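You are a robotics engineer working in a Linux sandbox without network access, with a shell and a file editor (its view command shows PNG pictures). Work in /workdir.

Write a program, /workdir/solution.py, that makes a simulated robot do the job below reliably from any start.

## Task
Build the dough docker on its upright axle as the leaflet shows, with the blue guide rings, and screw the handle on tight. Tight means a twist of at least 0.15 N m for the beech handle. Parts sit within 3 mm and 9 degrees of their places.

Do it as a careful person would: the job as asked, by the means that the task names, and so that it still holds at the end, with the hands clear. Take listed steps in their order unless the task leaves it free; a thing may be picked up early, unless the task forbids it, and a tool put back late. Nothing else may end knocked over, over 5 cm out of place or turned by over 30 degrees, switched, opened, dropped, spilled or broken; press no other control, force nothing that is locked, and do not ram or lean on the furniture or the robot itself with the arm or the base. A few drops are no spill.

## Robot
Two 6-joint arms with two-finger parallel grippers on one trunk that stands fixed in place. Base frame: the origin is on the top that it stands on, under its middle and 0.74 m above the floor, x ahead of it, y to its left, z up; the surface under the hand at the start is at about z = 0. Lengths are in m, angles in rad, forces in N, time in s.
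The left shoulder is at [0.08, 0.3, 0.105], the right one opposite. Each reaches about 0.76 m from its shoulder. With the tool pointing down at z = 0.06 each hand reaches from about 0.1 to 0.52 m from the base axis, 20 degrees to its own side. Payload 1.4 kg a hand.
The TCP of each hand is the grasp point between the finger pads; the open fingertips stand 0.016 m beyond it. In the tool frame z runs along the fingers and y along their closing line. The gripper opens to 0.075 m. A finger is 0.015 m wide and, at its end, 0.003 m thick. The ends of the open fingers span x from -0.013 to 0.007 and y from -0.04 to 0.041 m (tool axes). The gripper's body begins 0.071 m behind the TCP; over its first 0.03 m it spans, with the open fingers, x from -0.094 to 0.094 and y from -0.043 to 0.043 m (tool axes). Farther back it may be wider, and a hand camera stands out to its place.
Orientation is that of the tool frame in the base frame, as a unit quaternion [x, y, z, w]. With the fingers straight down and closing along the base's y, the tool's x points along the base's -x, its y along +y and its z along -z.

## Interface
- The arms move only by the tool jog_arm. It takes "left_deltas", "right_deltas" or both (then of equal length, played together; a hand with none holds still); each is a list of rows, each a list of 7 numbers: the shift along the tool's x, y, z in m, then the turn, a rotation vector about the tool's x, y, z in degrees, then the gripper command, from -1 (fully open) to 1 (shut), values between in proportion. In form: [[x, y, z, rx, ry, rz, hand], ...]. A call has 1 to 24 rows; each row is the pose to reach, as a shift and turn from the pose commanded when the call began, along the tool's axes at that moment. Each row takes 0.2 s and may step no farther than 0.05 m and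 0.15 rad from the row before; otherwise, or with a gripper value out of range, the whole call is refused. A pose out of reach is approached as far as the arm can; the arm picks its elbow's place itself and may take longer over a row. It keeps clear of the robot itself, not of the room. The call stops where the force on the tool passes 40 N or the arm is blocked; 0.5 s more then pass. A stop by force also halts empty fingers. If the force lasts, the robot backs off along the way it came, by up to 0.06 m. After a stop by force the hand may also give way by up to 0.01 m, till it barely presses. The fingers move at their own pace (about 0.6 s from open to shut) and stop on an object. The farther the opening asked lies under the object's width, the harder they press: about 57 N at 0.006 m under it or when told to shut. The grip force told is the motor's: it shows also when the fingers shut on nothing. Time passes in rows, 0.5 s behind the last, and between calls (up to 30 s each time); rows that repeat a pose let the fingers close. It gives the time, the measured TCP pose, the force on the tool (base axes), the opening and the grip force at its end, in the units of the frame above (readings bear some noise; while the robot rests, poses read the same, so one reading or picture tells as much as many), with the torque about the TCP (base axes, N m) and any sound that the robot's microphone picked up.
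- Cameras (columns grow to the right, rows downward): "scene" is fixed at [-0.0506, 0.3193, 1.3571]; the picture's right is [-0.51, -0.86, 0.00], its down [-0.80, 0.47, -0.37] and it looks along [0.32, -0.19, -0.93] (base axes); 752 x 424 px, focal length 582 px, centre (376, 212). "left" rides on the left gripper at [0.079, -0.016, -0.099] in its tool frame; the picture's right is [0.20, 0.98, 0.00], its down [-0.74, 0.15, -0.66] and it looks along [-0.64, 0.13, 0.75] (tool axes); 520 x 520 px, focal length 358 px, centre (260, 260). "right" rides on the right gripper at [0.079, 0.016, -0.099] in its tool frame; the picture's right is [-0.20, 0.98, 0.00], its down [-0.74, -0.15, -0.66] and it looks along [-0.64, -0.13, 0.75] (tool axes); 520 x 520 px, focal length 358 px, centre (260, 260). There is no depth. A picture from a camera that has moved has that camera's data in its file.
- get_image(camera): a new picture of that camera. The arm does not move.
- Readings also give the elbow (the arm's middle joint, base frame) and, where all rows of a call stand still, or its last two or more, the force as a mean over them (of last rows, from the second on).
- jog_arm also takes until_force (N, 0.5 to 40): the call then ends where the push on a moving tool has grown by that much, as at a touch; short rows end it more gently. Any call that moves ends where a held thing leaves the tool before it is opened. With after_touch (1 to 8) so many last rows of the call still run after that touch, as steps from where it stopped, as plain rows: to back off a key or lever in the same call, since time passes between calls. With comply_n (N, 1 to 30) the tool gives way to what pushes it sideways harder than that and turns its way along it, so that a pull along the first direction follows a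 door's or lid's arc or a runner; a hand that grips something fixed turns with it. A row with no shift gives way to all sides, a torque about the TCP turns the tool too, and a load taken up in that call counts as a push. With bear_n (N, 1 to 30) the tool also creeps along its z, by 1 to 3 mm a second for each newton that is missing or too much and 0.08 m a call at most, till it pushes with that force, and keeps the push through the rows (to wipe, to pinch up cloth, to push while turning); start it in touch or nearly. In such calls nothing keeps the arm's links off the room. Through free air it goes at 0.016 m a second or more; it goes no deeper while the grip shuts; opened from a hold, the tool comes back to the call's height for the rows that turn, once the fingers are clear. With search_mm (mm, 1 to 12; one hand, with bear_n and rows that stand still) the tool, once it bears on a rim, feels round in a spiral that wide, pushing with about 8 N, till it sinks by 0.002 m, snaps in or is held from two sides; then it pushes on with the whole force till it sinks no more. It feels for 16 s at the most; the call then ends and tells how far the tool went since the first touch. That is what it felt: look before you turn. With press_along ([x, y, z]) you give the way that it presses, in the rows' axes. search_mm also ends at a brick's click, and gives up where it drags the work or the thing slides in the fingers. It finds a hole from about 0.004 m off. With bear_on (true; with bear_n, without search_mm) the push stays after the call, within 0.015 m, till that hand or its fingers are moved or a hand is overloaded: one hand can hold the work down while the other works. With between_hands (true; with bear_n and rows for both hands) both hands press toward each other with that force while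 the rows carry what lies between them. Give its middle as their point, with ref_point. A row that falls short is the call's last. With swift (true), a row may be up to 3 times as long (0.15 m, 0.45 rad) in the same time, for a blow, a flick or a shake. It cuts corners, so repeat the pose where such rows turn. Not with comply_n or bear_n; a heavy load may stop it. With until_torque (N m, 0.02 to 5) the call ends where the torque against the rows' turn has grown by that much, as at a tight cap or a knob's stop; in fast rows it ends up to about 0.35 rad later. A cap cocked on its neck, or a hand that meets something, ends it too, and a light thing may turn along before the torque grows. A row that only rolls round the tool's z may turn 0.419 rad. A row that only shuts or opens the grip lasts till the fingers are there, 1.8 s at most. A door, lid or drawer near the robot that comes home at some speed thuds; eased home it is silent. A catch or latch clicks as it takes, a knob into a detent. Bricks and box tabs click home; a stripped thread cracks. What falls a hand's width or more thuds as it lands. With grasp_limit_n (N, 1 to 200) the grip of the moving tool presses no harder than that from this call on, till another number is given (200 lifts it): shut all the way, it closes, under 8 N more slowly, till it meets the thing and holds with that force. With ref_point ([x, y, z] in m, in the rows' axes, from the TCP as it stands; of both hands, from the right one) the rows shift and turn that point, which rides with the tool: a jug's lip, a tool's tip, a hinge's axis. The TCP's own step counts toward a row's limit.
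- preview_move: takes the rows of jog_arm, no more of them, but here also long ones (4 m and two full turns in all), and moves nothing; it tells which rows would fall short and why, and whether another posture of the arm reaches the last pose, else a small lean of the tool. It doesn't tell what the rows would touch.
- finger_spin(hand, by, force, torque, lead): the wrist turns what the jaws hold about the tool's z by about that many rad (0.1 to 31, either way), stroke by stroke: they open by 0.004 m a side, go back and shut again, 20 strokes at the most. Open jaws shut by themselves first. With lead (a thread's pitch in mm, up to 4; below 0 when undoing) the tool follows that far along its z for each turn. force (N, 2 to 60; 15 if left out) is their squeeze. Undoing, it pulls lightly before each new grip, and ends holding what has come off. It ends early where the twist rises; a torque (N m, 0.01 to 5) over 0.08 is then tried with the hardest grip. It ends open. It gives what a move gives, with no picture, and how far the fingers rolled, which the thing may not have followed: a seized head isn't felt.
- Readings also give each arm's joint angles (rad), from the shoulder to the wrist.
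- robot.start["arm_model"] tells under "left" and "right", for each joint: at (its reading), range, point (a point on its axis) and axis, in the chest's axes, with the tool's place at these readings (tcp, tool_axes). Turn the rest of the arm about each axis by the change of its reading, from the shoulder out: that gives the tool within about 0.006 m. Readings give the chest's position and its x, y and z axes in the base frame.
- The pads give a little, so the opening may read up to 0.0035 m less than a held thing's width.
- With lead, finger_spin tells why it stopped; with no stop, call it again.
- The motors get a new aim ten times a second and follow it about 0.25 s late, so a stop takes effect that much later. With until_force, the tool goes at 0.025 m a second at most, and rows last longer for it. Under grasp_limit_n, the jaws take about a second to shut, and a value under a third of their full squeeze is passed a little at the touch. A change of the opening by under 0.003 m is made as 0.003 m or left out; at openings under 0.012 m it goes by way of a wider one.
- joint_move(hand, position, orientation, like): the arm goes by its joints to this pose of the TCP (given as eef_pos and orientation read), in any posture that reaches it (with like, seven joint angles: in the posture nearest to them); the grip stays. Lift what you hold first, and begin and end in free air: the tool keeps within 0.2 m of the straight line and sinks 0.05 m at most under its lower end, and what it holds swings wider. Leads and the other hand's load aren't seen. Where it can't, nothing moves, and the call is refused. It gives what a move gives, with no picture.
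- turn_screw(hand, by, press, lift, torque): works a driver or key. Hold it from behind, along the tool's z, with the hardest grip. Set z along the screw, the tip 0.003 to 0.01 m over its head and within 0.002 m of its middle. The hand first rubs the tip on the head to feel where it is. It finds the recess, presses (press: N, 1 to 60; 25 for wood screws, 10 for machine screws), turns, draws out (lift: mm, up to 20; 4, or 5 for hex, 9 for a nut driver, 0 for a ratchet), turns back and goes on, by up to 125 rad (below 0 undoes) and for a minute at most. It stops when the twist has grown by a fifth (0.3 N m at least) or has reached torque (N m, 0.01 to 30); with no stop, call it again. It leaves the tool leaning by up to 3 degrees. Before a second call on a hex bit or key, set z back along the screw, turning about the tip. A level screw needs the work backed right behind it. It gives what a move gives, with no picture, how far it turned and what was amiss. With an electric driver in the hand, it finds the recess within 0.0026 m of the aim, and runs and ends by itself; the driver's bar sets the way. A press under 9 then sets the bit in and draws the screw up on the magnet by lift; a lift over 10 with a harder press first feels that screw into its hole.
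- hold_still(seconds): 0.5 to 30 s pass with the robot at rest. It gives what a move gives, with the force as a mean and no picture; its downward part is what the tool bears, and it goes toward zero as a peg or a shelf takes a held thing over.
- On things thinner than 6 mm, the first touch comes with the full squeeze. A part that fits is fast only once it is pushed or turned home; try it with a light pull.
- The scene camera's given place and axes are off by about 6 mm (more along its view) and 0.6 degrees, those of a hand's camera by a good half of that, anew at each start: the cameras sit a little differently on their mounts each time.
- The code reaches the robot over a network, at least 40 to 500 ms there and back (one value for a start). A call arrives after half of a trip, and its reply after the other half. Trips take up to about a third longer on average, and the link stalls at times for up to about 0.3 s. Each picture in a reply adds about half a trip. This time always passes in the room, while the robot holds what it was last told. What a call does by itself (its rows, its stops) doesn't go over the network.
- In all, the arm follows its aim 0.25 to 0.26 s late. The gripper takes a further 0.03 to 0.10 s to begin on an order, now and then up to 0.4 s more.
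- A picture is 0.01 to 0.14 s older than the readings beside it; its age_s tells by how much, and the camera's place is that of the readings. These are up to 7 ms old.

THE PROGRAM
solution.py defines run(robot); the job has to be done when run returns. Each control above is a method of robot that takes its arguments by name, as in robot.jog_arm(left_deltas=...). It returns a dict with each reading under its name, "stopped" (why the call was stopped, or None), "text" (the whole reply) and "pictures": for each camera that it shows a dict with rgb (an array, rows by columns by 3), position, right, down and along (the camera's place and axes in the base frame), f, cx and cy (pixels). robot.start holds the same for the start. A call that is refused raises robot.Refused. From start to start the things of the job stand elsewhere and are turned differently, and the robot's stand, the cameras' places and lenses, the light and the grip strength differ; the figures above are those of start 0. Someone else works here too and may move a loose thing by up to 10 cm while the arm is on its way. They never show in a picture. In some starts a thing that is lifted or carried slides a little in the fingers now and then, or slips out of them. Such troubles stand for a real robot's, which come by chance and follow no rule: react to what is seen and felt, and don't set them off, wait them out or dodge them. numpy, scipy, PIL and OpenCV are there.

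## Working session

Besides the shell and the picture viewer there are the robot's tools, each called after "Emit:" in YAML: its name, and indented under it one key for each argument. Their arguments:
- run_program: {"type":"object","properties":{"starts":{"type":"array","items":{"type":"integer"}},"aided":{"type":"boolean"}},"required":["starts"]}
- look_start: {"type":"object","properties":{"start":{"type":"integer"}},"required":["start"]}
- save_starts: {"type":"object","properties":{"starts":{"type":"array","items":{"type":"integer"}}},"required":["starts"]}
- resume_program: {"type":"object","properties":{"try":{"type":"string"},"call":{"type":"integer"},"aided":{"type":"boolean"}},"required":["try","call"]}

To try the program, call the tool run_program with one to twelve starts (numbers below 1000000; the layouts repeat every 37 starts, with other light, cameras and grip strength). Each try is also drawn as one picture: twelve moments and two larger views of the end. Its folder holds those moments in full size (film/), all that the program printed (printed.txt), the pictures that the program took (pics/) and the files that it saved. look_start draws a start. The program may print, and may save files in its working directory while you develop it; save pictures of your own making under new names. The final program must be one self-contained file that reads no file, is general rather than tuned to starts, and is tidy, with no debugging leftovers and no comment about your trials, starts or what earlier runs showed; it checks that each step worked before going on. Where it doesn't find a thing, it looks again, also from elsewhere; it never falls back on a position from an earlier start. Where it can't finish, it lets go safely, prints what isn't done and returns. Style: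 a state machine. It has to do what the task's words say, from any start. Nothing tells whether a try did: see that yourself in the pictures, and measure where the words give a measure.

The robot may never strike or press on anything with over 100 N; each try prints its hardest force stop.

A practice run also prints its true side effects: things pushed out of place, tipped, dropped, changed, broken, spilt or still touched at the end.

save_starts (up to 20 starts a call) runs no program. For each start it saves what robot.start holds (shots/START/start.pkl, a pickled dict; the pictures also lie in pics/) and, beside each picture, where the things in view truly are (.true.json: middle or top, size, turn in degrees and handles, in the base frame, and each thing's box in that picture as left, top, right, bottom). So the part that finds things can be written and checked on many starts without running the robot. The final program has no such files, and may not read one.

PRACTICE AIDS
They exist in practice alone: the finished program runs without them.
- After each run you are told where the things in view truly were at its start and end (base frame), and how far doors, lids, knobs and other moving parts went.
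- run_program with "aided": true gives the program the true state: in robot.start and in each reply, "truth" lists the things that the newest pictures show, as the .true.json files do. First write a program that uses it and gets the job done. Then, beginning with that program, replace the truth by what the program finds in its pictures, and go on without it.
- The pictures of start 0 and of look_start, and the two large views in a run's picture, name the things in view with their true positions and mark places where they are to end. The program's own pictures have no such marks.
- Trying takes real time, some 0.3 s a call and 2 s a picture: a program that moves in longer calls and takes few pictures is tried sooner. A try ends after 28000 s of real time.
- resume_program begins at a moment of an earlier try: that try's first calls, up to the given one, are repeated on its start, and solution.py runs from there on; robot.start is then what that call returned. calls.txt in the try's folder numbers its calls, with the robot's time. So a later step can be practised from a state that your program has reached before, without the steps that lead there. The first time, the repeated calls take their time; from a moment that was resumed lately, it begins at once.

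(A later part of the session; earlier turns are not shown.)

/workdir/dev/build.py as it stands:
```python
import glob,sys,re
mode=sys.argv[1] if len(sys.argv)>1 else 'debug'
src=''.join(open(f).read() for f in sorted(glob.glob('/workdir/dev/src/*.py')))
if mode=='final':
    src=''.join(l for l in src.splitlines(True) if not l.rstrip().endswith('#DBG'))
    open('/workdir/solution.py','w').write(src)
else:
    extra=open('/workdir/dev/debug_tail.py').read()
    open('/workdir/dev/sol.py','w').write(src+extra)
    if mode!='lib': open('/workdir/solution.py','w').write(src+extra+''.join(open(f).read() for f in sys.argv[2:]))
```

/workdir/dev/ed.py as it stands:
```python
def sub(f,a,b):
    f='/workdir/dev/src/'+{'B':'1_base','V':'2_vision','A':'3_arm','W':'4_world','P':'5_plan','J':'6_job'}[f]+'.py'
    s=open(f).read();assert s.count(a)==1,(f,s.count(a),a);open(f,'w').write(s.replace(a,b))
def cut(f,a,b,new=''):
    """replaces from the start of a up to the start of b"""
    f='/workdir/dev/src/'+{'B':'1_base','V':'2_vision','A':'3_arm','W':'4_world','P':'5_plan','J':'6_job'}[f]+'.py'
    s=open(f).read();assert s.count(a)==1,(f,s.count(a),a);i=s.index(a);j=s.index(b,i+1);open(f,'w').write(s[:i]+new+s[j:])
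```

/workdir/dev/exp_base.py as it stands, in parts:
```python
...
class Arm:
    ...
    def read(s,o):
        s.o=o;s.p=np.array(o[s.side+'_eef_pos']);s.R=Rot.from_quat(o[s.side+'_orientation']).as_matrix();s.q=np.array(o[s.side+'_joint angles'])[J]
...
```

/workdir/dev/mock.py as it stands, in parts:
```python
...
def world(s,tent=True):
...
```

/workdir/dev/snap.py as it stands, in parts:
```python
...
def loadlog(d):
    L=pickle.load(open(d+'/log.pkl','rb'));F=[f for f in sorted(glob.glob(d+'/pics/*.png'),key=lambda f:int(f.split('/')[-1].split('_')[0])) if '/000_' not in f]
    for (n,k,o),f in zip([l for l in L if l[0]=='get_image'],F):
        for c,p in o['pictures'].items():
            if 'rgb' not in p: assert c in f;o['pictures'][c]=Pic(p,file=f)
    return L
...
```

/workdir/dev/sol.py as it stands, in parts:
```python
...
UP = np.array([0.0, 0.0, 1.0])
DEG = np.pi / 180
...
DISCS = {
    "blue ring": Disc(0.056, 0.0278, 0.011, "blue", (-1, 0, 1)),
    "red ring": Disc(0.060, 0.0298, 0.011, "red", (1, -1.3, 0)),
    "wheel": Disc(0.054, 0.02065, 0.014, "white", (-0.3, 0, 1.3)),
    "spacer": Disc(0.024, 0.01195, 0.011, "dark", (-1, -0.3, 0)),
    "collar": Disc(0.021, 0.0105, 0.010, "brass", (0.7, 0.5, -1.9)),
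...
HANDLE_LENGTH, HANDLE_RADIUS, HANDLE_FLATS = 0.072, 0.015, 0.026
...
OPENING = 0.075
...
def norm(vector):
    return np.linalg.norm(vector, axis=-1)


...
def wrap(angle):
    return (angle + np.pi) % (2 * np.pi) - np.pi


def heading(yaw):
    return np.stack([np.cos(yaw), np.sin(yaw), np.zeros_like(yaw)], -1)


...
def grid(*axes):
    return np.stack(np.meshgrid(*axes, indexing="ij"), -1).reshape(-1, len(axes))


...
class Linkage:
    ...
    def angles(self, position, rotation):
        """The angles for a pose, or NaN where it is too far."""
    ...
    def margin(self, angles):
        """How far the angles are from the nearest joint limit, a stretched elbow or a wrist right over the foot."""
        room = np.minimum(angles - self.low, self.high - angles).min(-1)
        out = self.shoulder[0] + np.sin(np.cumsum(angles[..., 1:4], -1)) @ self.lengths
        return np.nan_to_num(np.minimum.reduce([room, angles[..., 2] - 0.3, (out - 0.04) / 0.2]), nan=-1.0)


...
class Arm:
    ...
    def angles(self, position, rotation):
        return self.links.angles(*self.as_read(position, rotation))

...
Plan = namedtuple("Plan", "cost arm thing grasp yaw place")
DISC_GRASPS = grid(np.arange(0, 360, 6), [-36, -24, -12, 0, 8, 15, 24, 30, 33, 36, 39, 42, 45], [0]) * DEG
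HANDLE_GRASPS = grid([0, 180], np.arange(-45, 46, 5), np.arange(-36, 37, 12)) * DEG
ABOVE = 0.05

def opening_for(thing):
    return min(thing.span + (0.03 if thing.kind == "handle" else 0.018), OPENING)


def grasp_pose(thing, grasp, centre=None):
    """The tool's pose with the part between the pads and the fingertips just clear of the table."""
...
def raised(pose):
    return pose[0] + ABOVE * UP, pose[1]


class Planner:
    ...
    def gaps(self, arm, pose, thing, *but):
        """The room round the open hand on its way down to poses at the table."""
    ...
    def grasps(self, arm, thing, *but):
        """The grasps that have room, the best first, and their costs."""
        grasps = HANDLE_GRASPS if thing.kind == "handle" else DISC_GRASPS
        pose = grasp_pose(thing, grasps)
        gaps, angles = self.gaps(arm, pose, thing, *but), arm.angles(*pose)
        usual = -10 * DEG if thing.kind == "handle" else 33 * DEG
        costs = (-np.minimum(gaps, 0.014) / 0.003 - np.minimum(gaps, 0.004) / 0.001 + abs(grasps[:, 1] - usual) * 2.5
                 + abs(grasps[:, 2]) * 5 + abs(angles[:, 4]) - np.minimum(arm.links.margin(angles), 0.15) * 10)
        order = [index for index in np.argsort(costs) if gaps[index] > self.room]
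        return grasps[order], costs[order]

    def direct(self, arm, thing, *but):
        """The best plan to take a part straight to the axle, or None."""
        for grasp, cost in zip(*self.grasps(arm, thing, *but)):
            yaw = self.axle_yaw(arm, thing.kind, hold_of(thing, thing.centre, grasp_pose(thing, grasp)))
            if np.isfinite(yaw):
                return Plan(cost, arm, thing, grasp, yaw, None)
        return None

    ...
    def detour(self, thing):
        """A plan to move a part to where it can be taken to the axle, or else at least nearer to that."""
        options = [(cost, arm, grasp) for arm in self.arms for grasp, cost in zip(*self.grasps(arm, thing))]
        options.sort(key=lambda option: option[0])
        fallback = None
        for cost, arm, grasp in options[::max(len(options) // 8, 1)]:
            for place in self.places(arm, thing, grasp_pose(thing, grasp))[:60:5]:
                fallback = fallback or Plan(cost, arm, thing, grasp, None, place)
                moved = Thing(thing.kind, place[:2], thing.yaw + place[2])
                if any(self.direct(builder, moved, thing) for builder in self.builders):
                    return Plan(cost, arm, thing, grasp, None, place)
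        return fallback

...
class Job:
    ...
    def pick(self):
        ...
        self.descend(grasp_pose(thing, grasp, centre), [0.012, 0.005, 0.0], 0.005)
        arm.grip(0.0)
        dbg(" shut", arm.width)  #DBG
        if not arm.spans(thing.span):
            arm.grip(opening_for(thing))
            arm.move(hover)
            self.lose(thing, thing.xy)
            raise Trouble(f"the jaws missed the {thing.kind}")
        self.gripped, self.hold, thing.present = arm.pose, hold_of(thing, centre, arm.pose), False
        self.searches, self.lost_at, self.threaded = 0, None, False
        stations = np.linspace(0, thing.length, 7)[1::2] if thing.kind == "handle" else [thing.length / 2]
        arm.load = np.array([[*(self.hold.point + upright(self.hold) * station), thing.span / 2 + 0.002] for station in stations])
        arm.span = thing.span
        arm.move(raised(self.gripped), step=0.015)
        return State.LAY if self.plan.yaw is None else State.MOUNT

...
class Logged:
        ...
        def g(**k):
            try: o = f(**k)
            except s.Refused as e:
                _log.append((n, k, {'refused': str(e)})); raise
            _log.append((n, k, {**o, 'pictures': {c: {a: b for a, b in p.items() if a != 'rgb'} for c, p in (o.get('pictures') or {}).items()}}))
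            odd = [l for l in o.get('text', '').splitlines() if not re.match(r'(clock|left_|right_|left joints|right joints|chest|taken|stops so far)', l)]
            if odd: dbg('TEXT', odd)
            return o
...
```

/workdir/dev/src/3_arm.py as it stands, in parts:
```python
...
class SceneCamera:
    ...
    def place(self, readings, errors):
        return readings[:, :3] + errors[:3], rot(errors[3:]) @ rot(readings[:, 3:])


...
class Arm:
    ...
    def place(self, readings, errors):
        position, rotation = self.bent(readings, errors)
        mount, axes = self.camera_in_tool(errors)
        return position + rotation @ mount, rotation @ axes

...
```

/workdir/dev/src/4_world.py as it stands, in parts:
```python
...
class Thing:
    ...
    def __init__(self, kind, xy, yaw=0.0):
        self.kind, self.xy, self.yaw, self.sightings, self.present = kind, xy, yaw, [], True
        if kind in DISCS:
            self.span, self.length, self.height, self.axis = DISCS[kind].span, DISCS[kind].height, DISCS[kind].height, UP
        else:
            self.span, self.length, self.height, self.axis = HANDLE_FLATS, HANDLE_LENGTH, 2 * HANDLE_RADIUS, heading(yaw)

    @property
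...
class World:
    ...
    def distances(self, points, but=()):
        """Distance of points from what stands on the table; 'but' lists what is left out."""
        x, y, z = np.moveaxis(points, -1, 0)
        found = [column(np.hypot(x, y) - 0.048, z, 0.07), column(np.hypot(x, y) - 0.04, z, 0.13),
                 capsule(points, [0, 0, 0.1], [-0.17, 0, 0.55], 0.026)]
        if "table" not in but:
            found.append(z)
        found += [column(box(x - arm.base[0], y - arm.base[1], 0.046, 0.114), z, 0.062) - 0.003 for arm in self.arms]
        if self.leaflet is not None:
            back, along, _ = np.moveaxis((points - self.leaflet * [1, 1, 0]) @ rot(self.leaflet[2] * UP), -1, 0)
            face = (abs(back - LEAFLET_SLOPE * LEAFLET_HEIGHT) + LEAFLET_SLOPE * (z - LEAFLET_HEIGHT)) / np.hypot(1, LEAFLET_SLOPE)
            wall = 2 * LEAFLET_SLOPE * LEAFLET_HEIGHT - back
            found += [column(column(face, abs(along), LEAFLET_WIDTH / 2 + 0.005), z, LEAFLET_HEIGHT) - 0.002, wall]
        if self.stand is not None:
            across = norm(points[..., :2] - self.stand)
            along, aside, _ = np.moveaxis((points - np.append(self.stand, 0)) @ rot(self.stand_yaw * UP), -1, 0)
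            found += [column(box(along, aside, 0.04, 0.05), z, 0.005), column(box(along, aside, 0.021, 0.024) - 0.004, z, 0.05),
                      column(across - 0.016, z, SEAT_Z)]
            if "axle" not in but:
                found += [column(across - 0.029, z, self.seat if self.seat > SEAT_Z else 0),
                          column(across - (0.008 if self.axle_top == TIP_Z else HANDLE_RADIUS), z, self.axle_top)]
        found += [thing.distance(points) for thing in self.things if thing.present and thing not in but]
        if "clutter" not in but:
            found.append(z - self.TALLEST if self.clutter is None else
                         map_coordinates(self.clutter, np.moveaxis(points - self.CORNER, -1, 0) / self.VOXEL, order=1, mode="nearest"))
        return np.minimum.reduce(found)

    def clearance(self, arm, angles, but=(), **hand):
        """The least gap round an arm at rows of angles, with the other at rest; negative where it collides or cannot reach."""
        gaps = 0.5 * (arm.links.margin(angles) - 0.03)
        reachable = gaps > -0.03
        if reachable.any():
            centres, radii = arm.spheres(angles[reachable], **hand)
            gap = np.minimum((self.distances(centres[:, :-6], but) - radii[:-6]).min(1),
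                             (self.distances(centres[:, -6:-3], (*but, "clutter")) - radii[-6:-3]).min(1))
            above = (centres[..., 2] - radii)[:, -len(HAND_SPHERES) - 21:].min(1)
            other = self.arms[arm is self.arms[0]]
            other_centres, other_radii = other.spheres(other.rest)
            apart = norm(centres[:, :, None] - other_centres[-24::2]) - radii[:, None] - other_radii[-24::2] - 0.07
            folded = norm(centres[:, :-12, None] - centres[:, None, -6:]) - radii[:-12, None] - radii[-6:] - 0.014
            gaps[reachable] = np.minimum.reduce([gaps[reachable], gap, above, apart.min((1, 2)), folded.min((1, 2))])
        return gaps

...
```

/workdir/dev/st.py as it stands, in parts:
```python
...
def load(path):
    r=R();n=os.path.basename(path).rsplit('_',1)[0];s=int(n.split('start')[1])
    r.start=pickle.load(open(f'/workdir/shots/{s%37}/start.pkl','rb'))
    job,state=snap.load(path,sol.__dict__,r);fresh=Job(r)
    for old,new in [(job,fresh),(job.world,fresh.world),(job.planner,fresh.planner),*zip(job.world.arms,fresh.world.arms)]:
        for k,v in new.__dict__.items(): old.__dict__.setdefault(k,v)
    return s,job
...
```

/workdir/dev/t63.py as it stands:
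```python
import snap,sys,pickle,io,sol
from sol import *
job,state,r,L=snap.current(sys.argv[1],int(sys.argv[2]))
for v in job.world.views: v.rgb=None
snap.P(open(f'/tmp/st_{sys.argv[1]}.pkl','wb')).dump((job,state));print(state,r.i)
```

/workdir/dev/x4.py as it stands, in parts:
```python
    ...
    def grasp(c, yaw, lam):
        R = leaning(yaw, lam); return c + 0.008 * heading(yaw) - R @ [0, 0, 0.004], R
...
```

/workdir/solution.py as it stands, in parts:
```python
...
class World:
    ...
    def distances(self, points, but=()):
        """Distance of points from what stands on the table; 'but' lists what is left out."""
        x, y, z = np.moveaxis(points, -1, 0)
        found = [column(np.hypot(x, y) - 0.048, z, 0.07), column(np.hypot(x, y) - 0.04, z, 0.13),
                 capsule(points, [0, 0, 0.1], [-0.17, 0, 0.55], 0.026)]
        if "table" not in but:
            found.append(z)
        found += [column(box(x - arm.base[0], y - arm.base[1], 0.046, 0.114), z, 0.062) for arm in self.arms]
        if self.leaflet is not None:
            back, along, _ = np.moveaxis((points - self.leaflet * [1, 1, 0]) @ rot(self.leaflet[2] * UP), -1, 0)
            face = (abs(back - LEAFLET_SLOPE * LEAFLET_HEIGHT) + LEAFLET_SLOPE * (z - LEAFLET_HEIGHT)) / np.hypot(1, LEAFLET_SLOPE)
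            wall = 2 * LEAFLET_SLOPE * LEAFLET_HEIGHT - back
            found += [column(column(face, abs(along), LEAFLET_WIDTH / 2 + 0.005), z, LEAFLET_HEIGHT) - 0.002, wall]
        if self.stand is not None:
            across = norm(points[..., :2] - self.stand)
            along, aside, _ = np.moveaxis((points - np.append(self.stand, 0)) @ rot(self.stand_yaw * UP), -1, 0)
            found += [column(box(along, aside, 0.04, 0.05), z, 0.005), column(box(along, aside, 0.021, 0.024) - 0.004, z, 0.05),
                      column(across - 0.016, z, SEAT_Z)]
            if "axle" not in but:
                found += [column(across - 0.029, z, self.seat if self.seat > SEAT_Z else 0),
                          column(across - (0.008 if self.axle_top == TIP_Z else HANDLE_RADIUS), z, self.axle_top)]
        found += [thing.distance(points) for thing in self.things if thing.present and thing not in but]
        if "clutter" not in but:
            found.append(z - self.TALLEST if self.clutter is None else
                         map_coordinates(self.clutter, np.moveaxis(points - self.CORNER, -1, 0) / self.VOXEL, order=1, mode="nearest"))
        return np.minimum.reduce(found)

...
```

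View /workdir/runs/020_start155/film.png

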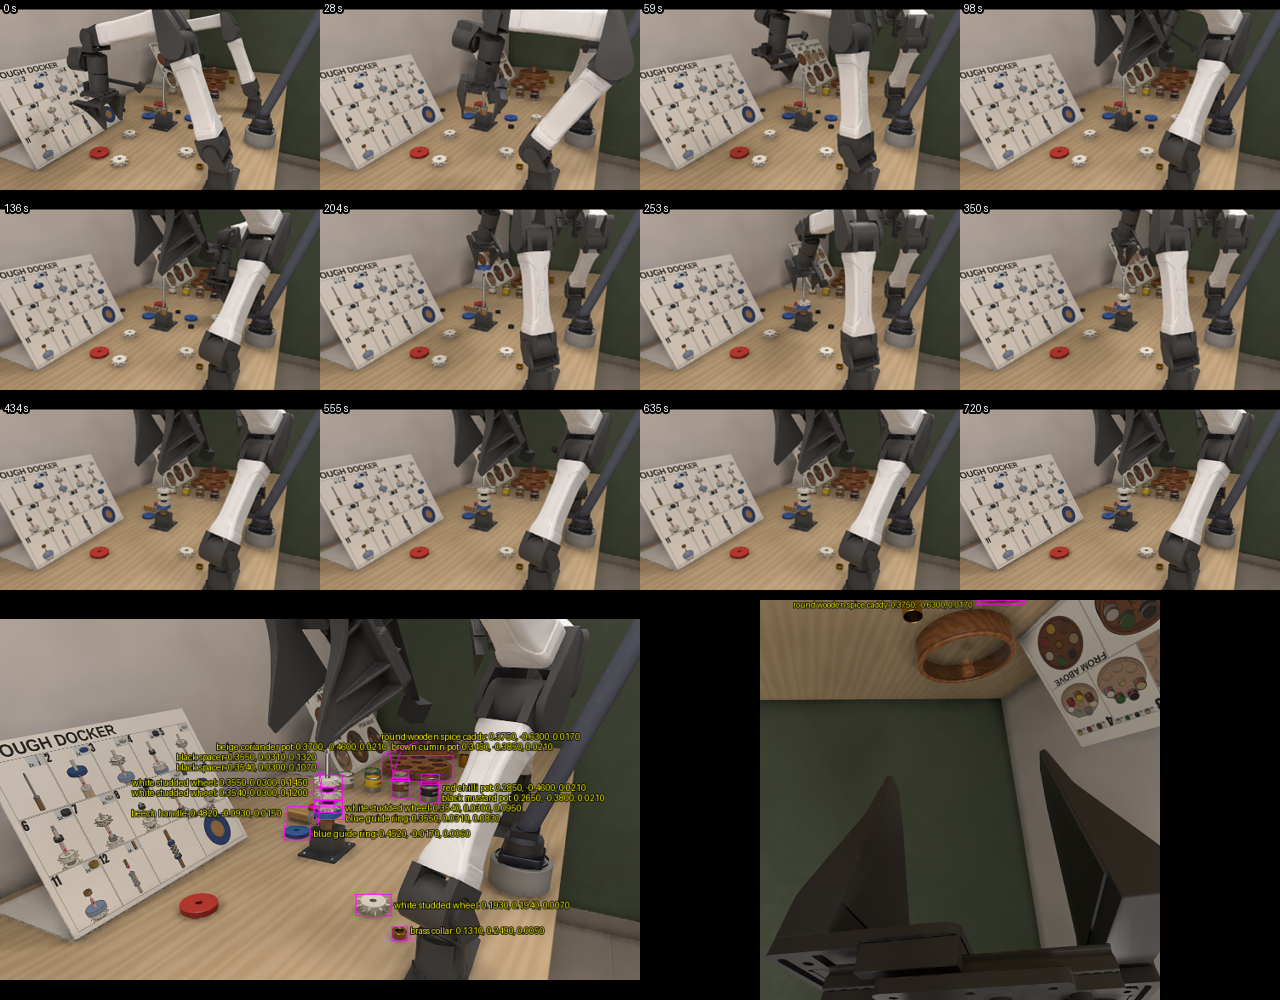

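```bash
cd /workdir/dev; cat > t65.py <<'E'
import pickle,sys,glob,numpy as np,re
np.set_printoptions(precision=3,suppress=True)
for d in sorted(glob.glob('/workdir/runs/016*')+glob.glob('/workdir/runs/017*')+glob.glob('/workdir/runs/019*')+glob.glob('/workdir/runs/020*')):
    try: L=pickle.load(open(d+'/log.pkl','rb'));O=open(d+'/out.txt').read()
    except Exception: continue
    T=[(i,t['name'],np.array(t['centre'])) for i,(n,k,o) in enumerate(L) for t in o.get('truth') or []]
    print(d[14:],end=' ')
    for m in re.finditer(r'\[(\d+)\] (?:LOST|gone) (\w+ ?\w*) \[ *(\S+) +(\S+) *\]',O):
        i=int(m.group(1));kind=m.group(2).split()[0];p=np.array([float(m.group(3)),float(m.group(4))])
        old=[c for j,n,c in T if j<=i and kind in n]
        if not old: continue
        if min(np.linalg.norm(c[:2]-p) for c in old)>0.02: continue
        first=[c for j,n,c in T if j<70 and kind in n]
        new=[c for j,n,c in T if j>=i-2 and j<i+25 and kind in n and c[2]<0.03 and np.linalg.norm(c[:2]-p)<0.125 and min(np.linalg.norm(c-f) for f in first)>0.01]
        if new: print(kind,p,'->',new[0][:2],'d %.3f'%np.linalg.norm(new[0][:2]-p),'r %.3f'%min(np.hypot(new[0][0]-0.08,abs(new[0][1])-0.3),9),end='; ')
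    print();del L
E
python t65.py | cut -c1-260 | grep -e '->'; cat > t66.py <<'E'
import pickle,numpy as np
L=pickle.load(open('layouts.pkl','rb'))
for s,T in L.items():
    r=sorted([(round(float(np.hypot(t['centre'][0]-0.08,abs(t['centre'][1])-0.3)),2),t['name'].split()[-1]) for t in T if any(w in t['name'] for w in ('wheel','spacer','blue','collar','handle'))])[::-1]
    if r[0][0]>0.5: print(s,r[:4])
E
python t66.py
```

```text
016_start1 wheel [ 0.382 -0.111] -> [ 0.457 -0.066] d 0.088 r 0.444; wheel [ 0.382 -0.111] -> [ 0.457 -0.066] d 0.088 r 0.444; 
016_start2 blue [0.112 0.128] -> [0.142 0.142] d 0.033 r 0.170; blue [0.129 0.132] -> [0.122 0.114] d 0.019 r 0.191; blue [0.122 0.115] -> [0.147 0.097] d 0.031 r 0.214; blue [0.148 0.098] -> [0.17  0.072] d 0.034 r 0.245; blue [0.167 0.071] -> [0.155 0.064] d
016_start28 blue [0.471 0.114] -> [0.456 0.198] d 0.085 r 0.390; blue [0.471 0.114] -> [0.456 0.198] d 0.085 r 0.390; 
019_start113 wheel [0.219 0.48 ] -> [0.24  0.523] d 0.048 r 0.274; wheel [0.226 0.493] -> [0.245 0.532] d 0.044 r 0.285; 
019_start118 collar [0.142 0.244] -> [0.183 0.196] d 0.063 r 0.146; collar [0.142 0.244] -> [0.183 0.196] d 0.063 r 0.146; 
019_start135 wheel [0.412 0.587] -> [0.359 0.612] d 0.058 r 0.419; wheel [0.412 0.587] -> [0.359 0.612] d 0.058 r 0.419; wheel [0.36  0.615] -> [0.352 0.615] d 0.008 r 0.416; wheel [0.36  0.615] -> [0.352 0.615] d 0.008 r 0.416; 
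019_start143 blue [ 0.401 -0.11 ] -> [ 0.359 -0.135] d 0.049 r 0.324; blue [ 0.401 -0.11 ] -> [ 0.359 -0.135] d 0.049 r 0.324; blue [ 0.353 -0.151] -> [ 0.342 -0.15 ] d 0.011 r 0.302; handle [ 0.125 -0.054] -> [ 0.124 -0.051] d 0.003 r 0.253; 
020_start116 handle [ 0.633 -0.014] -> [0.666 0.017] d 0.045 r 0.651; 
020_start155 spacer [ 0.603 -0.023] -> [ 0.657 -0.027] d 0.054 r 0.638; 
020_start180 spacer [ 0.224 -0.236] -> [ 0.21  -0.289] d 0.055 r 0.130; spacer [ 0.224 -0.236] -> [ 0.21  -0.289] d 0.055 r 0.130; 
0 [(0.55, 'spacer'), (0.46, 'spacer'), (0.39, 'collar'), (0.38, 'handle')]
3 [(0.52, 'wheel'), (0.48, 'spacer'), (0.43, 'wheel'), (0.42, 'handle')]
4 [(0.53, 'wheel'), (0.43, 'spacer'), (0.42, 'wheel'), (0.41, 'spacer')]
5 [(0.62, 'handle'), (0.56, 'ring'), (0.55, 'collar'), (0.46, 'wheel')]
7 [(0.58, 'spacer'), (0.47, 'ring'), (0.45, 'handle'), (0.37, 'wheel')]
9 [(0.53, 'wheel'), (0.46, 'spacer'), (0.39, 'handle'), (0.36, 'wheel')]
14 [(0.56, 'handle'), (0.47, 'wheel'), (0.43, 'ring'), (0.41, 'wheel')]
17 [(0.54, 'wheel'), (0.49, 'spacer'), (0.44, 'ring'), (0.39, 'handle')]
18 [(0.51, 'ring'), (0.44, 'handle'), (0.35, 'wheel'), (0.35, 'wheel')]
19 [(0.53, 'ring'), (0.44, 'wheel'), (0.41, 'wheel'), (0.37, 'wheel')]
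20 [(0.56, 'collar'), (0.5, 'wheel'), (0.43, 'ring'), (0.32, 'handle')]
21 [(0.51, 'wheel'), (0.43, 'handle'), (0.38, 'wheel'), (0.34, 'wheel')]
26 [(0.55, 'handle'), (0.52, 'spacer'), (0.4, 'wheel'), (0.4, 'ring')]
27 [(0.52, 'ring'), (0.4, 'collar'), (0.36, 'wheel'), (0.35, 'wheel')]
32 [(0.54, 'handle'), (0.45, 'spacer'), (0.37, 'wheel'), (0.37, 'ring')]
33 [(0.53, 'collar'), (0.39, 'handle'), (0.38, 'wheel'), (0.36, 'wheel')]
34 [(0.54, 'wheel'), (0.49, 'wheel'), (0.43, 'spacer'), (0.4, 'ring')]
```

```bash
cd /workdir/dev; ls ../runs/020_start116/pics | grep png | awk -F_ '$1>0' | tail -42 | head -20 | tr '\n' ' '; python - <<'E'
import snap,numpy as np,cv2
L=snap.loadlog('/workdir/runs/020_start116')
ims=[]
for i,(n,k,o) in enumerate(L):
    if n=='get_image' and 340<=i<=362:
        for c,p in o['pictures'].items(): ims.append(p['rgb'][...,::-1]);print(i,c,[(t['centre'],t.get('size'),t.get('turn')) for t in o['truth'] if 'handle' in t['name']])
cv2.imwrite('a.png',np.hstack([im[:400] for im in ims[1:4]]))
E
```

```text
289_right.png 299_right.png 302_right.png 305_right.png 316_right.png 325_right.png 329_right.png 333_right.png 344_right.png 354_right.png 358_right.png 361_right.png 371_right.png 381_right.png 384_right.png 386_right.png 389_right.png 393_right.png 405_right.png 408_scene.png 341 right [([0.63, -0.012, 0.015], [0.03, 0.03, 0.072], None)]
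343 right [([0.63, -0.012, 0.015], [0.03, 0.03, 0.072], None)]
346 right [([0.63, -0.012, 0.015], [0.03, 0.03, 0.072], None)]
349 right [([0.63, -0.012, 0.015], [0.03, 0.03, 0.072], None)]
361 right [([0.666, 0.017, 0.014], [0.03, 0.03, 0.072], None)]
```

View /workdir/dev/a.png

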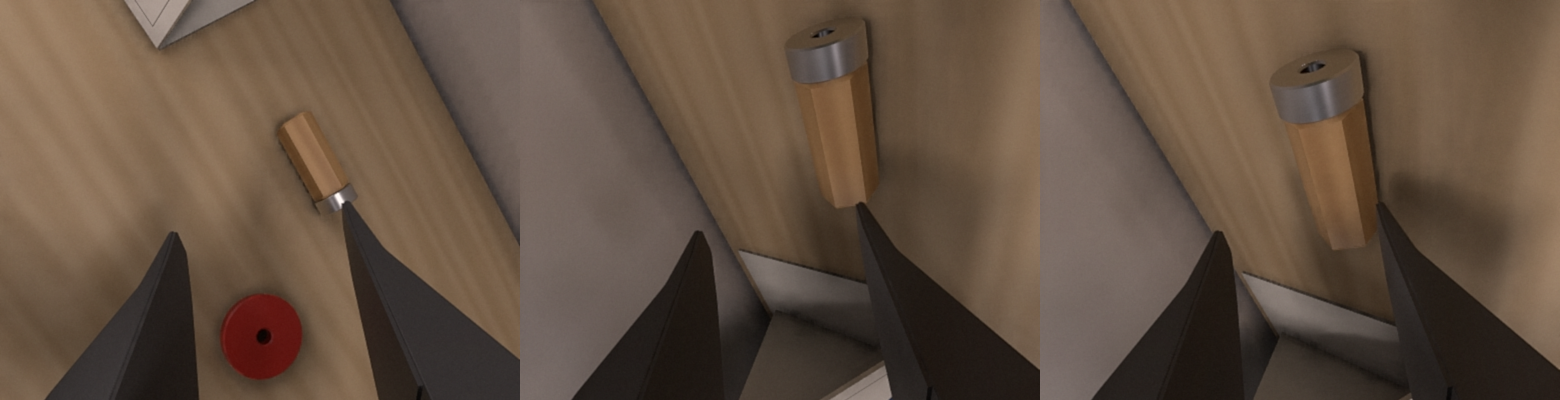

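```bash
cd /workdir/dev; cat > ld.py <<'E'
import sys,sol,pickle
from sol import *
np.set_printoptions(precision=3,suppress=True,linewidth=200)
class U(pickle.Unpickler):
    def persistent_load(s,p): return None
def ld(run): return U(open(f'/tmp/st_{run}.pkl','rb')).load()[0]
E
cat > t64.py <<'E'
from ld import *
job=ld('020_start116');w,pl=job.world,job.planner
h=[t for t in w.things if t.present and t.kind=='handle'][0]
sol.opening_for=lambda t:0.072
G=grid(np.array([0,180])[:,None].repeat(9,1).ravel()+np.tile(np.arange(-40,41,10),2),np.arange(-45,46,5),np.arange(-24,25,6))*DEG
for arm in w.arms:
    pose=grasp_pose(h,G);g=pl.gaps(arm,pose,h);m=np.minimum(arm.links.margin(arm.angles(*pose)),arm.links.margin(arm.angles(*raised(pose))))
    depth=((h.centre+0.008*h.axis-pose[0])*pose[1][...,2]).sum(1)
    for i in np.argsort(-g)[:40]:
        if g[i]>-0.01: print(arm.side,G[i]/DEG,round(g[i]*1e3),round(m[i],2),round(depth[i]*1e3))
E
python t64.py
```

```text
left [200.  45.  24.] 0 0.19 29
left [200.  45.  18.] -5 0.1 23
left [220.  45. -12.] -6 0.07 17
right [220.  35.  24.] 25 0.29 26
right [220.  40.  24.] 25 0.48 27
right [-40.  35. -24.] 24 0.17 26
right [220.  40.  18.] 21 0.25 22
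right [140. -20.  24.] 19 0.14 23
right [-40.  40. -24.] 19 0.3 27
right [140. -15.  24.] 18 0.09 22
right [220.  45.  18.] 16 0.45 23
right [220.  45.  24.] 15 0.63 29
right [210.  35.  24.] 14 0.26 26
right [140. -25.  24.] 13 0.15 24
right [220.  45.  12.] 9 0.22 17
right [-30.  45. -24.] 8 0.11 29
right [-40.  45. -24.] 8 0.41 29
right [210.  40.  24.] 8 0.42 27
right [140. -30.  18.] 8 0.08 20
right [-40.  45. -18.] 7 0.06 23
right [140. -30.  24.] 5 0.17 25
right [210.  45.  24.] 1 0.54 29
right [140. -35.  18.] -1 0.16 21
right [210.  40.  18.] -1 0.11 22
right [210.  30.  24.] -1 0.03 25
right [140. -35.  24.] -3 0.18 26
right [210.  45.  18.] -7 0.31 23
right [ 20. -15. -24.] -8 0.06 22
right [200.  35.  24.] -9 0.15 26
right [140. -40.  18.] -9 0.17 22
```

```bash
cd /workdir/runs; grep -H "plan .* handle" 01[679]*/out.txt 020*/out.txt | sed -E 's/\/out.txt:\[[0-9]+\] plan//; s/ +/ /g' | grep -vE " -?0\.\] " | cut -c1-140; cat ../dev/simall.sh; cat ../dev/sim.py
```

```text
019_start114 left handle [0.4846 0.1769] [ 0. 10. 12.] -8.2000 -0.7481 None
019_start143 left handle [0.5614 0.0348] [180. 30. -12.] -7.0000 None [ 0.13 -0.06 0.3491]
019_start143 right handle [ 0.125 -0.0539] [ 0. -10. -24.] -7.8000 0.8563 None
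019_start143 right handle [ 0.1271 -0.062 ] [ 0. -20. -12.] -7.9000 0.8563 None
019_start147 left handle [0.2609 0.4191] [ 0. 15. -24.] -6.6000 0.2294 None
020_start116 right handle [ 0.6355 -0.0182] [ 0. 5. -36.] -6.2000 0.5959 None
020_start161 right handle [ 0.5326 -0.1267] [ 0. 0. -12.] -8.4000 0.6651 None
020_start184 left handle [0.2582 0.419 ] [ 0. 15. -24.] -6.5000 0.4108 None
export OMP_NUM_THREADS=1 OPENBLAS_NUM_THREADS=1
(timeout 560 python sim.py $1 $(seq 0 2 36) > /tmp/a.txt 2>&1 & timeout 560 python sim.py $1 $(seq 1 2 35) > /tmp/b.txt 2>&1; wait); cat /tmp/a.txt /tmp/b.txt | sort -n | cut -c1-220
# kinematic dry run of the whole job on the true layouts, with random arm errors and no pictures
from mock import *
import sys,time,sol,traceback
class Bot:
    class Refused(Exception): pass
    def __init__(s,job): s.job=job;s.calls=0;s.rows=0;s.width={a.side:OPENING for a in job.world.arms};s.turn=0;s.worst=1
    def jog_arm(s,grasp_limit_n=None,**k):
        (key,rows),=k.items();side=key.split('_')[0];arm=s.job.world.arms[side=='right'];p,r=arm.aim;s.calls+=1;s.rows+=len(rows)
        R=np.array(rows);assert np.isfinite(R).all()
        st=np.diff(np.vstack([np.zeros(3),R[:,:3]]),axis=0);assert norm(st).max()<0.05
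        M=rot(np.vstack([np.zeros(3),R[:,3:6]*DEG]));assert norm(rotvec(M[1:]@M[:-1].transpose(0,2,1))).max()<0.15
        a=arm.links.angles(p+R[:,:3]@r.T,r@M[1:]);s.worst=min(s.worst,arm.links.margin(a).min())
        p,r=p+r@R[-1,:3],r@M[-1];w=(1-R[-1,6])/2*OPENING;mom=0
        if w==0:
            w=s.job.plan.thing.span
            if s.job.todo[0]=='screwing':
                s.turn+=1
                if s.turn>12: w+=0.002;mom=1
        return {'stopped':None,side+'_eef_pos':p,side+'_orientation':Rotation.from_matrix(r).as_quat(),side+'_force':[0,0,0],side+'_moment':[0,0,mom],side+'_grip_width':w}
class V:
    reading=np.zeros(7)
    def share(s,*a): return 1,1
sol.fit_disc=lambda v,k,c,m,r:Fit(c,1.0);sol.sight_tip=lambda *a:None;sol.dbg_keep=lambda *a,**k:None;sol.print=lambda *a:None
def trial(s,seed,shuffle=False):
    job=world(s);w=job.world;rng=np.random.default_rng(seed);job.robot=bot=Bot(job)
    for k in set(STACK)|{'handle'}:
        while sum(t.kind==k for t in w.things)<job.todo.count(k): job.todo.remove(k)
    if shuffle:
        for t in w.things:
            if t.kind!='red ring' and (t.kind=='handle' or rng.random()<0.3):
                for _ in range(50):
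                    n=Thing(t.kind,t.xy+rng.uniform(0.03,0.1)*heading(rng.uniform(0,7))[:2],rng.uniform(0,7))
                    if w.distances(n.centre[None],but=(t,'table'))[0]>max(t.span,t.length)/2+0.01 and n.xy[0]>0.08 and norm(n.xy-w.stand)<0.36: t.__dict__.update(n.__dict__);break
    for a in w.arms: a.robot=bot;a.errors=rng.normal(0,0.8,len(a.spread))*a.spread;a.calibrated=True
    w.picture=w.look=lambda c:V();w.find_tip=lambda arm:9;w.find_stand=w.find_clutter=lambda:None
    w.find_handle=lambda v:next((t for t in w.things if t.kind=='handle' and t.present),None)
    job.locate=lambda t:t.centre
    job.peck=lambda off,op=job.peck:(op(off),0.0)[1] if off[1]>0.007 else op(off)
    job.planner.arms=sorted(w.arms,key=lambda a:a is not job.builder);job.to_align=job.planner.arms[::-1]
    sol._out.clear();t0=time.time()
    try: job.run(State.ALIGN)
    except Exception: sol._out.append('TROUBLE CRASH '+traceback.format_exc()[-600:])
    o=sol._out;plans=[l.split() for l in o if ' plan ' in l]
    det=[p[2][0]+'~'+p[3][:3] for p in plans if p[-1]!='None'];tr=[l[12:] for l in o if 'TROUBLE' in l]
    print(s,seed,f'{time.time()-t0:.0f}s',bot.calls,f'{bot.worst:.2f}',''.join(a.side[0] for a in job.planner.builders),''.join(p[2][0] for p in plans),*det[:5],*[l[12:].replace('.0000','') for l in o if 'strokes' in l][:1],
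          'SEARCH'*any('== SEARCH' in l for l in o),list(dict.fromkeys(tr))[:3] or '',job.todo[:1] or '',flush=True)
    return job
if __name__=='__main__':
    seed=int(sys.argv[1])
    for s in [int(a) for a in sys.argv[2:]]: trial(s,seed*100+s,seed>=10)
```

```bash
cd /workdir/dev; python - <<'E'
from ed import *
sub('P','''HANDLE_GRASPS = grid([0, 180], np.arange(-45, 46, 5), np.arange(-36, 37, 12)) * DEG
''','''HANDLE_GRASPS = grid([0, 180, -20, 20, 160, 200, -40, 40, 140, 220], np.arange(-45, 46, 5), [-14, -7, 0, 7, 14]) * DEG
''')
sub('P','''    return min(thing.span + (0.03 if thing.kind == "handle" else 0.018), OPENING)
''','''    return OPENING if thing.kind == "handle" else thing.span + 0.018


def skew(thing, grasp):
    """The angle by which the closing jaws swing the handle round on the table."""
    return (thing.kind == "handle") * wrap(2 * grasp[..., 0]) / 2
''')
sub('P','''+ abs(grasps[:, 2]) * 5 + abs(angles[:, 4]) -''','''+ abs(grasps[:, 2]) * 5 + abs(skew(thing, grasps)) * 8
                 + abs(angles[:, 4]) -''')
sub('P','''            if np.isfinite(yaw):
                return Plan(cost, arm, thing, grasp, yaw, None)''','''            if np.isfinite(yaw) and abs(skew(thing, grasp)) < 0.01:
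                return Plan(cost, arm, thing, grasp, yaw, None)''')
sub('P','''thing.yaw + place[2])
                if any''','''thing.yaw + skew(thing, grasp) + place[2])
                if any''')
sub('W','''            self.span, self.length, self.height, self.axis = DISCS[kind].span, DISCS[kind].height, DISCS[kind].height, UP
        else:
            self.span, self.length, self.height, self.axis = HANDLE_FLATS, HANDLE_LENGTH, 2 * HANDLE_RADIUS, heading(yaw)
''','''            self.span, self.length, self.height = DISCS[kind].span, DISCS[kind].height, DISCS[kind].height
        else:
            self.span, self.length, self.height = HANDLE_FLATS, HANDLE_LENGTH, 2 * HANDLE_RADIUS

    @property
    def axis(self):
        return UP if self.kind in DISCS else heading(self.yaw)
''')
sub('J','''        self.gripped, self.hold, thing.present =''','''        thing.yaw += skew(thing, grasp)
        self.gripped, self.hold, thing.present =''')
sub('P','''        for grasp, cost in zip(*self.grasps(arm, thing, *but)):
            yaw =''','''        for grasp, cost in zip(*self.grasps(arm, thing, *but)):
            if abs(skew(thing, grasp)) > 0.01:
                continue
            yaw =''')
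sub('P',''' and abs(skew(thing, grasp)) < 0.01:''',''':''')
E
sed -i "s/return {'stopped':None,/return {'stopped':None,'text':'',/" sim.py; python build.py lib; bash simall.sh 1
```

```text
0 100 7s 279 0.07 lr llllllrrrlr right 65 108.2052 120   
1 101 9s 300 0.06 lr llllllllllrl r~han left 70 17.5529 120   
2 102 42s 227 0.06 l llllllll l~spa SEARCH  ['wheel']
3 103 9s 278 0.11 lr lllllllllll left 70 17.5644 120   
4 104 8s 283 0.08 lr llllllllllr right 70 108.2052 120   
5 105 7s 287 0.09 r rrrrrrrrrrrr r~han right 70 95.1648 120   
6 106 9s 283 0.10 lr lllllllrrrr right 70 97.9180 120   
7 107 29s 261 0.09 lr llllllrrr SEARCH  ['collar']
8 108 10s 286 0.11 lr llllllrlrrrr right 70 97.9610 120  ['the right arm has no free way'] 
9 109 6s 255 0.07 lr llllllllrl left 70 17.5635 120   
10 110 9s 277 0.10 lr lllllllllll left 70 17.5133 120   
11 111 10s 278 0.06 lr lllllllllll left 70 17.5336 120   
12 112 9s 277 0.08 lr lllllllllll left 70 17.5336 120   
13 113 10s 275 0.08 lr llllrrrrrrr r~whe right 70 97.9327 120   
14 114 11s 301 0.08 lr llllllllllrl r~han left 65 17.5336 120   
15 115 10s 308 0.11 l lllllllllllll l~spa l~han left 45 67.9607 60   
16 116 9s 298 0.05 lr llllllllrrrl r~blu left 70 17.5230 120   
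17 117 8s 293 0.17 l llllllllllll l~han left 70 30.0694 120   
18 118 10s 277 0.05 lr lllllllrrrl left 70 17.5538 120   
19 119 22s 222 0.09 l llllllll SEARCH  ['blue ring']
20 120 10s 282 0.08 lr lllllllllrr right 70 108.2042 120   
21 121 7s 289 0.09 l llllllllllll l~whe left 45 50.1597 60   
22 122 9s 260 0.20 lr lllllrrrrr right 70 97.9663 120   
23 123 7s 292 0.15 l llllllllllll l~whe left 45 71.2933 60   
24 124 7s 288 0.13 l llllllllllll l~spa left 45 63.8002 60   
25 125 10s 282 0.09 lr lllllllllrr right 65 108.1956 120   
26 126 12s 297 0.06 lr llllllrrrrrl r~han left 70 17.5239 120   
27 127 10s 277 0.08 lr lllllllrrll left 70 17.5327 120   
28 128 10s 296 0.10 l llllllllllrl r~han left 70 30.0212 120   
29 129 10s 281 0.10 lr lllllllllll left 70 8.5823 120   
30 130 10s 281 0.06 lr lllllllllll left 70 17.5441 120   
31 131 11s 285 0.12 lr llllllllrrl r~han left 70 7.4499 120   
32 132 13s 302 0.05 lr llllllrrrlll l~han left 65 7.8137 120   
33 133 9s 284 0.06 lr lllllllrrrr right 70 97.9637 120   
34 134 9s 281 0.07 lr llllllrrrrr right 70 108.2062 120   
35 135 12s 311 0.11 l lllllllllllll l~spa l~han left 45 63.7352 60   
36 136 9s 291 0.08 l llllllllllll l~han left 70 83.7911 120   
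```

```bash
cd /workdir/dev; python - <<'E'
from ed import *
sub('W','''z, 0.062) - 0.003 for''','''z, 0.062) for''')
sub('W','''- radii[:-12, None] - radii[-6:] - 0.014
''','''- radii[:-12, None] - radii[-6:]
            folded = np.interp(folded.min((1, 2)), [-1, 0, 0.018, 1], [-1, 0.001, 0.005, 1])
''')
sub('W','''apart.min((1, 2)), folded.min((1, 2))])''','''apart.min((1, 2)), folded])''')
E
python build.py lib; export OMP_NUM_THREADS=1; python sim.py 1 2 7 15 21 23 32; python - <<'E'
from mock import *
for s,k,xy in ((2,'wheel',(0.148,0.378)),(2,'blue ring',(0.111,0.128)),(7,'collar',(0.135,0.251))):
    job=world(s);w=job.world;t=min(w.things,key=lambda t:norm(t.xy-xy));arm=w.arms[0];job.planner.room=-0.004
    g,c=job.planner.grasps(arm,t);print(s,t.kind,t.xy,len(g));print(np.column_stack([g[:8]/DEG,1e3*job.planner.gaps(arm,grasp_pose(t,g[:8]),t)]).round(1).tolist())
E
```

```text
2 102 9s 293 0.06 l llllllllllll l~whe left 50 52.2811 60   
7 107 10s 298 0.09 lr llllllrrrllr l~col right 70 108.2062 120   
15 115 10s 308 0.11 l lllllllllllll l~spa l~han left 45 67.9607 60   
21 121 7s 289 0.09 l llllllllllll l~whe left 45 50.1597 60   
23 123 7s 292 0.15 l llllllllllll l~whe left 45 71.2933 60   
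32 132 13s 302 0.05 lr llllllrrrlll l~han left 65 7.8137 120   
2 wheel [0.148 0.376] 6
[[162.0, 15.0, 0.0, -1.2], [234.0, -36.0, 0.0, -0.4], [156.0, 15.0, 0.0, -2.3], [150.0, 15.0, 0.0, -3.5], [234.0, -24.0, 0.0, -2.6], [156.0, 8.0, 0.0, -3.8]]
2 blue ring [0.111 0.127] 221
[[192.0, 15.0, 0.0, 16.6], [198.0, 15.0, 0.0, 17.2], [204.0, 15.0, 0.0, 15.6], [114.0, 15.0, 0.0, 16.1], [192.0, 8.0, 0.0, 21.4], [198.0, 8.0, 0.0, 23.3], [204.0, 8.0, 0.0, 21.8], [210.0, 8.0, 0.0, 17.3]]
7 collar [0.131 0.249] 21
[[18.0, -24.0, 0.0, 3.0], [12.0, -24.0, 0.0, 2.3], [12.0, -12.0, 0.0, 1.9], [6.0, -12.0, 0.0, 1.7], [24.0, -24.0, 0.0, 2.1], [18.0, -12.0, 0.0, 1.1], [6.0, -24.0, 0.0, 1.2], [30.0, -24.0, 0.0, 1.2]]
```

```bash
cd /workdir/dev; cat resume.py; grep -E "builders|leaflet|plate|gone|weed" ../runs/020_start146/out.txt | tail -8 | cut -c1-600; python - <<'E'
import pickle
for t in pickle.load(open('layouts.pkl','rb'))[35]: print(t['name'],t['centre'])
E
python t63.py 020_start146 330
```

```text
def experiment(robot):
    import shutil
    shutil.copy('/workdir/dev/state.pkl', 'state_in.pkl')
    class U(pickle.Unpickler):
        def find_class(s, mod, name): return globals()[name] if mod == 'snapmod' else super().find_class(mod, name)
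        def persistent_load(s, p): return robot
    job, state = U(open('state_in.pkl', 'rb')).load()
    fresh = Job(robot)
    for old, new in [(job, fresh), (job.world, fresh.world), *zip(job.world.arms, fresh.world.arms)]:
        for k, v in new.__dict__.items():
            old.__dict__.setdefault(k, v)
    job.run(State[state])
[79] weed collar [0.2566 0.4152] 2
[235] weed spacer [0.291 0.338] 1
[235] weed collar [0.2567 0.4152] 1
[259] weed spacer [0.2905 0.3371] 1
[259] weed collar [0.2565 0.4152] 1
[283] weed collar [0.2566 0.4152] 1
[283] weed spacer [0.2903 0.3367] 1
[302] weed collar [0.2565 0.4155] 1
blue guide ring [0.396, 0.283, 0.006]
white studded wheel [0.294, 0.356, 0.007]
black spacer [0.389, 0.543, 0.006]
white studded wheel [0.223, 0.274, 0.007]
black spacer [0.287, 0.256, 0.006]
white studded wheel [0.294, 0.577, 0.007]
black spacer [0.37, 0.496, 0.006]
white studded wheel [0.438, 0.62, 0.007]
blue guide ring [0.483, 0.398, 0.006]
brass collar [0.314, 0.187, 0.005]
beech handle [0.271, 0.427, 0.015]
round wooden spice caddy [0.375, -0.23, 0.017]
spice caddy leaflet [0.634, -0.25, 0.133]
docker axle [0.355, 0.43, 0.108]
beige coriander pot [0.37, -0.06, 0.021]
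green fennel pot [0.455, -0.06, 0.021]
search: the left arm fell shortTraceback (most recent call last):
  File "/workdir/dev/t63.py", line 3, in <module>
    job,state,r,L=snap.current(sys.argv[1],int(sys.argv[2]))
                  ~~~~~~~~~~~~^^^^^^^^^^^^^^^^^^^^^^^^^^^^^^
  File "/workdir/dev/snap.py", line 59, in current
    job,state,r,L=build(run,call);b=io.BytesIO();P(b).dump((job,state));open('/tmp/cur.pkl','wb').write(b.getvalue())
                  ~~~~~^^^^^^^^^^
  File "/workdir/dev/snap.py", line 46, in build
    try: job.run(*([m.State[first]] if first else []))
         ~~~~~~~^^^^^^^^^^^^^^^^^^^^^^^^^^^^^^^^^^^^^^
  File "/workdir/runs/020_start146/solution.py", line 1341, in run
    state = getattr(self, state.name.lower())()
  File "/workdir/runs/020_start146/solution.py", line 1746, in recover
    self.clear()
    ~~~~~~~~~~^^
  File "/workdir/runs/020_start146/solution.py", line 1741, in clear
    arm.grip(max(arm.opening, 0.06) if self.todo[:1] == ["screwing"] else arm.opening or OPENING)
    ~~~~~~~~^^^^^^^^^^^^^^^^^^^^^^^^^^^^^^^^^^^^^^^^^^^^^^^^^^^^^^^^^^^^^^^^^^^^^^^^^^^^^^^^^^^^^
  File "/workdir/runs/020_start146/solution.py", line 692, in grip
    self.send([self.aim] * 3, grasp_limit_n=force)
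    ~~~~~~~~~^^^^^^^^^^^^^^^^^^^^^^^^^^^^^^^^^^^^^
  File "/workdir/runs/020_start146/solution.py", line 627, in send
    reply = self.robot.jog_arm(**{self.side + "_deltas": rows}, **options)
  File "/workdir/dev/snap.py", line 12, in g
    assert s.L[s.i][0]==n,(s.i,n,s.L[s.i][0])
           ^^^^^^^^^^^^^^
AssertionError: (244, 'jog_arm', 'get_image')
```

View /workdir/runs/020_start146/film.png

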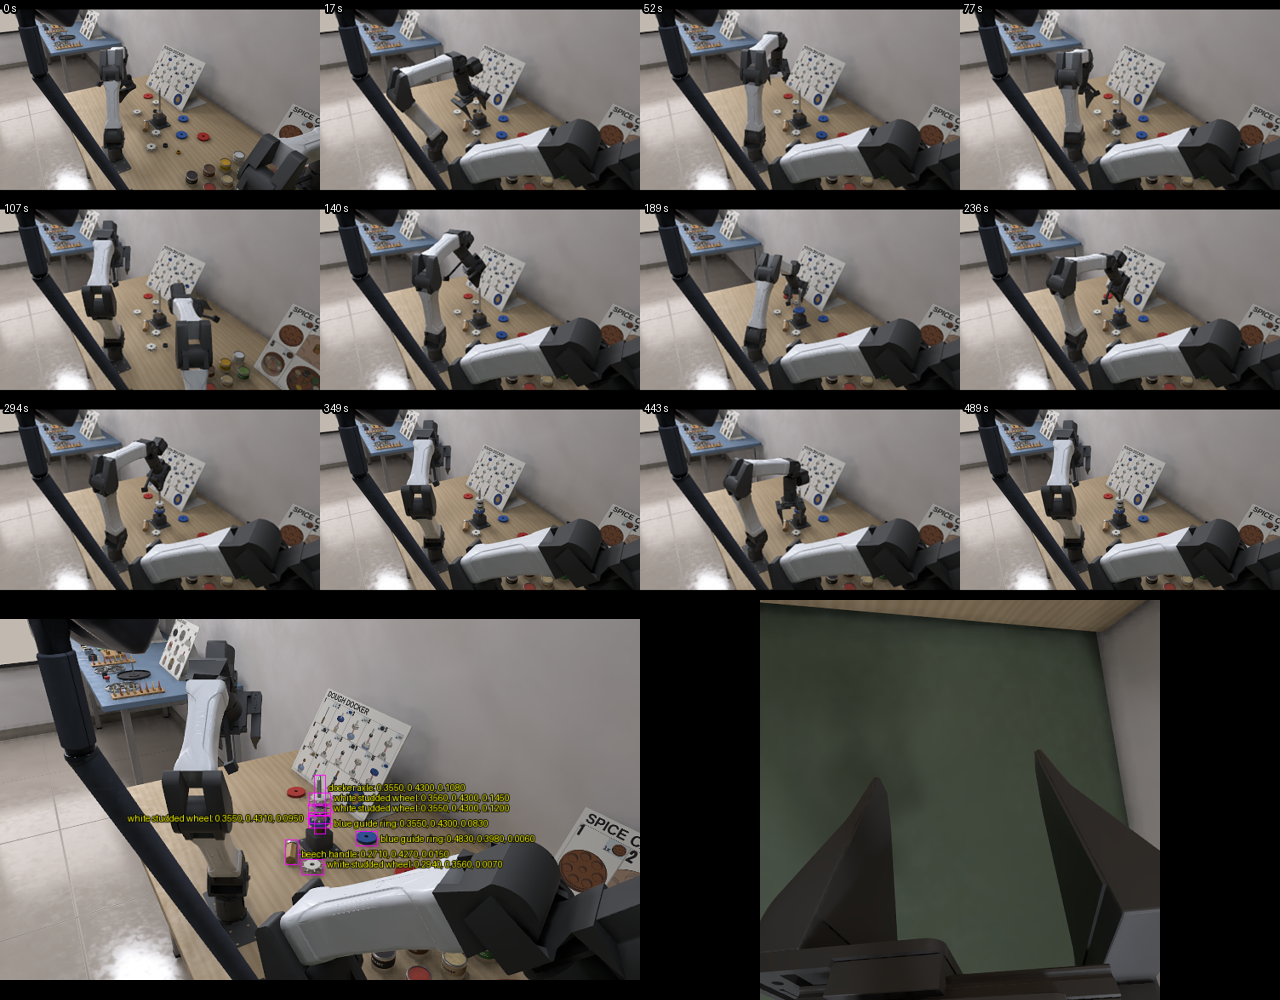

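```bash
cd /workdir/dev; rm -f a.png; python - <<'E'
import snap,numpy as np,cv2
L=snap.loadlog('/workdir/runs/020_start146')
ims=[];P=np.array([0.37,0.496,0.006])
for i,(n,k,o) in enumerate(L):
    if n=='get_image':
        for c,p in o['pictures'].items():
            A=np.array([p['right'],p['down'],p['along']]);l=A@(P-p['position']);u=l[:2]/l[2]*p['f']+[p['cx'],p['cy']]
            if l[2]>0 and 20<u[0]<500 and 20<u[1]<380 and c!='scene':
                im=cv2.copyMakeBorder(p['rgb'][...,::-1],60,60,60,60,0);x,y=u.astype(int);t=cv2.resize(im[y:y+120,x:x+120],(180,180),interpolation=cv2.INTER_CUBIC)
                cv2.putText(t,f'{i}{c[0]}',(2,12),0,0.45,(0,255,255));ims.append(t)
ims=ims[:40]+[ims[0]*0]*(-len(ims[:40])%8)
cv2.imwrite('a.png',np.vstack([np.hstack(ims[i:i+8]) for i in range(0,len(ims),8)]))
E
```

```text
(no output)
```

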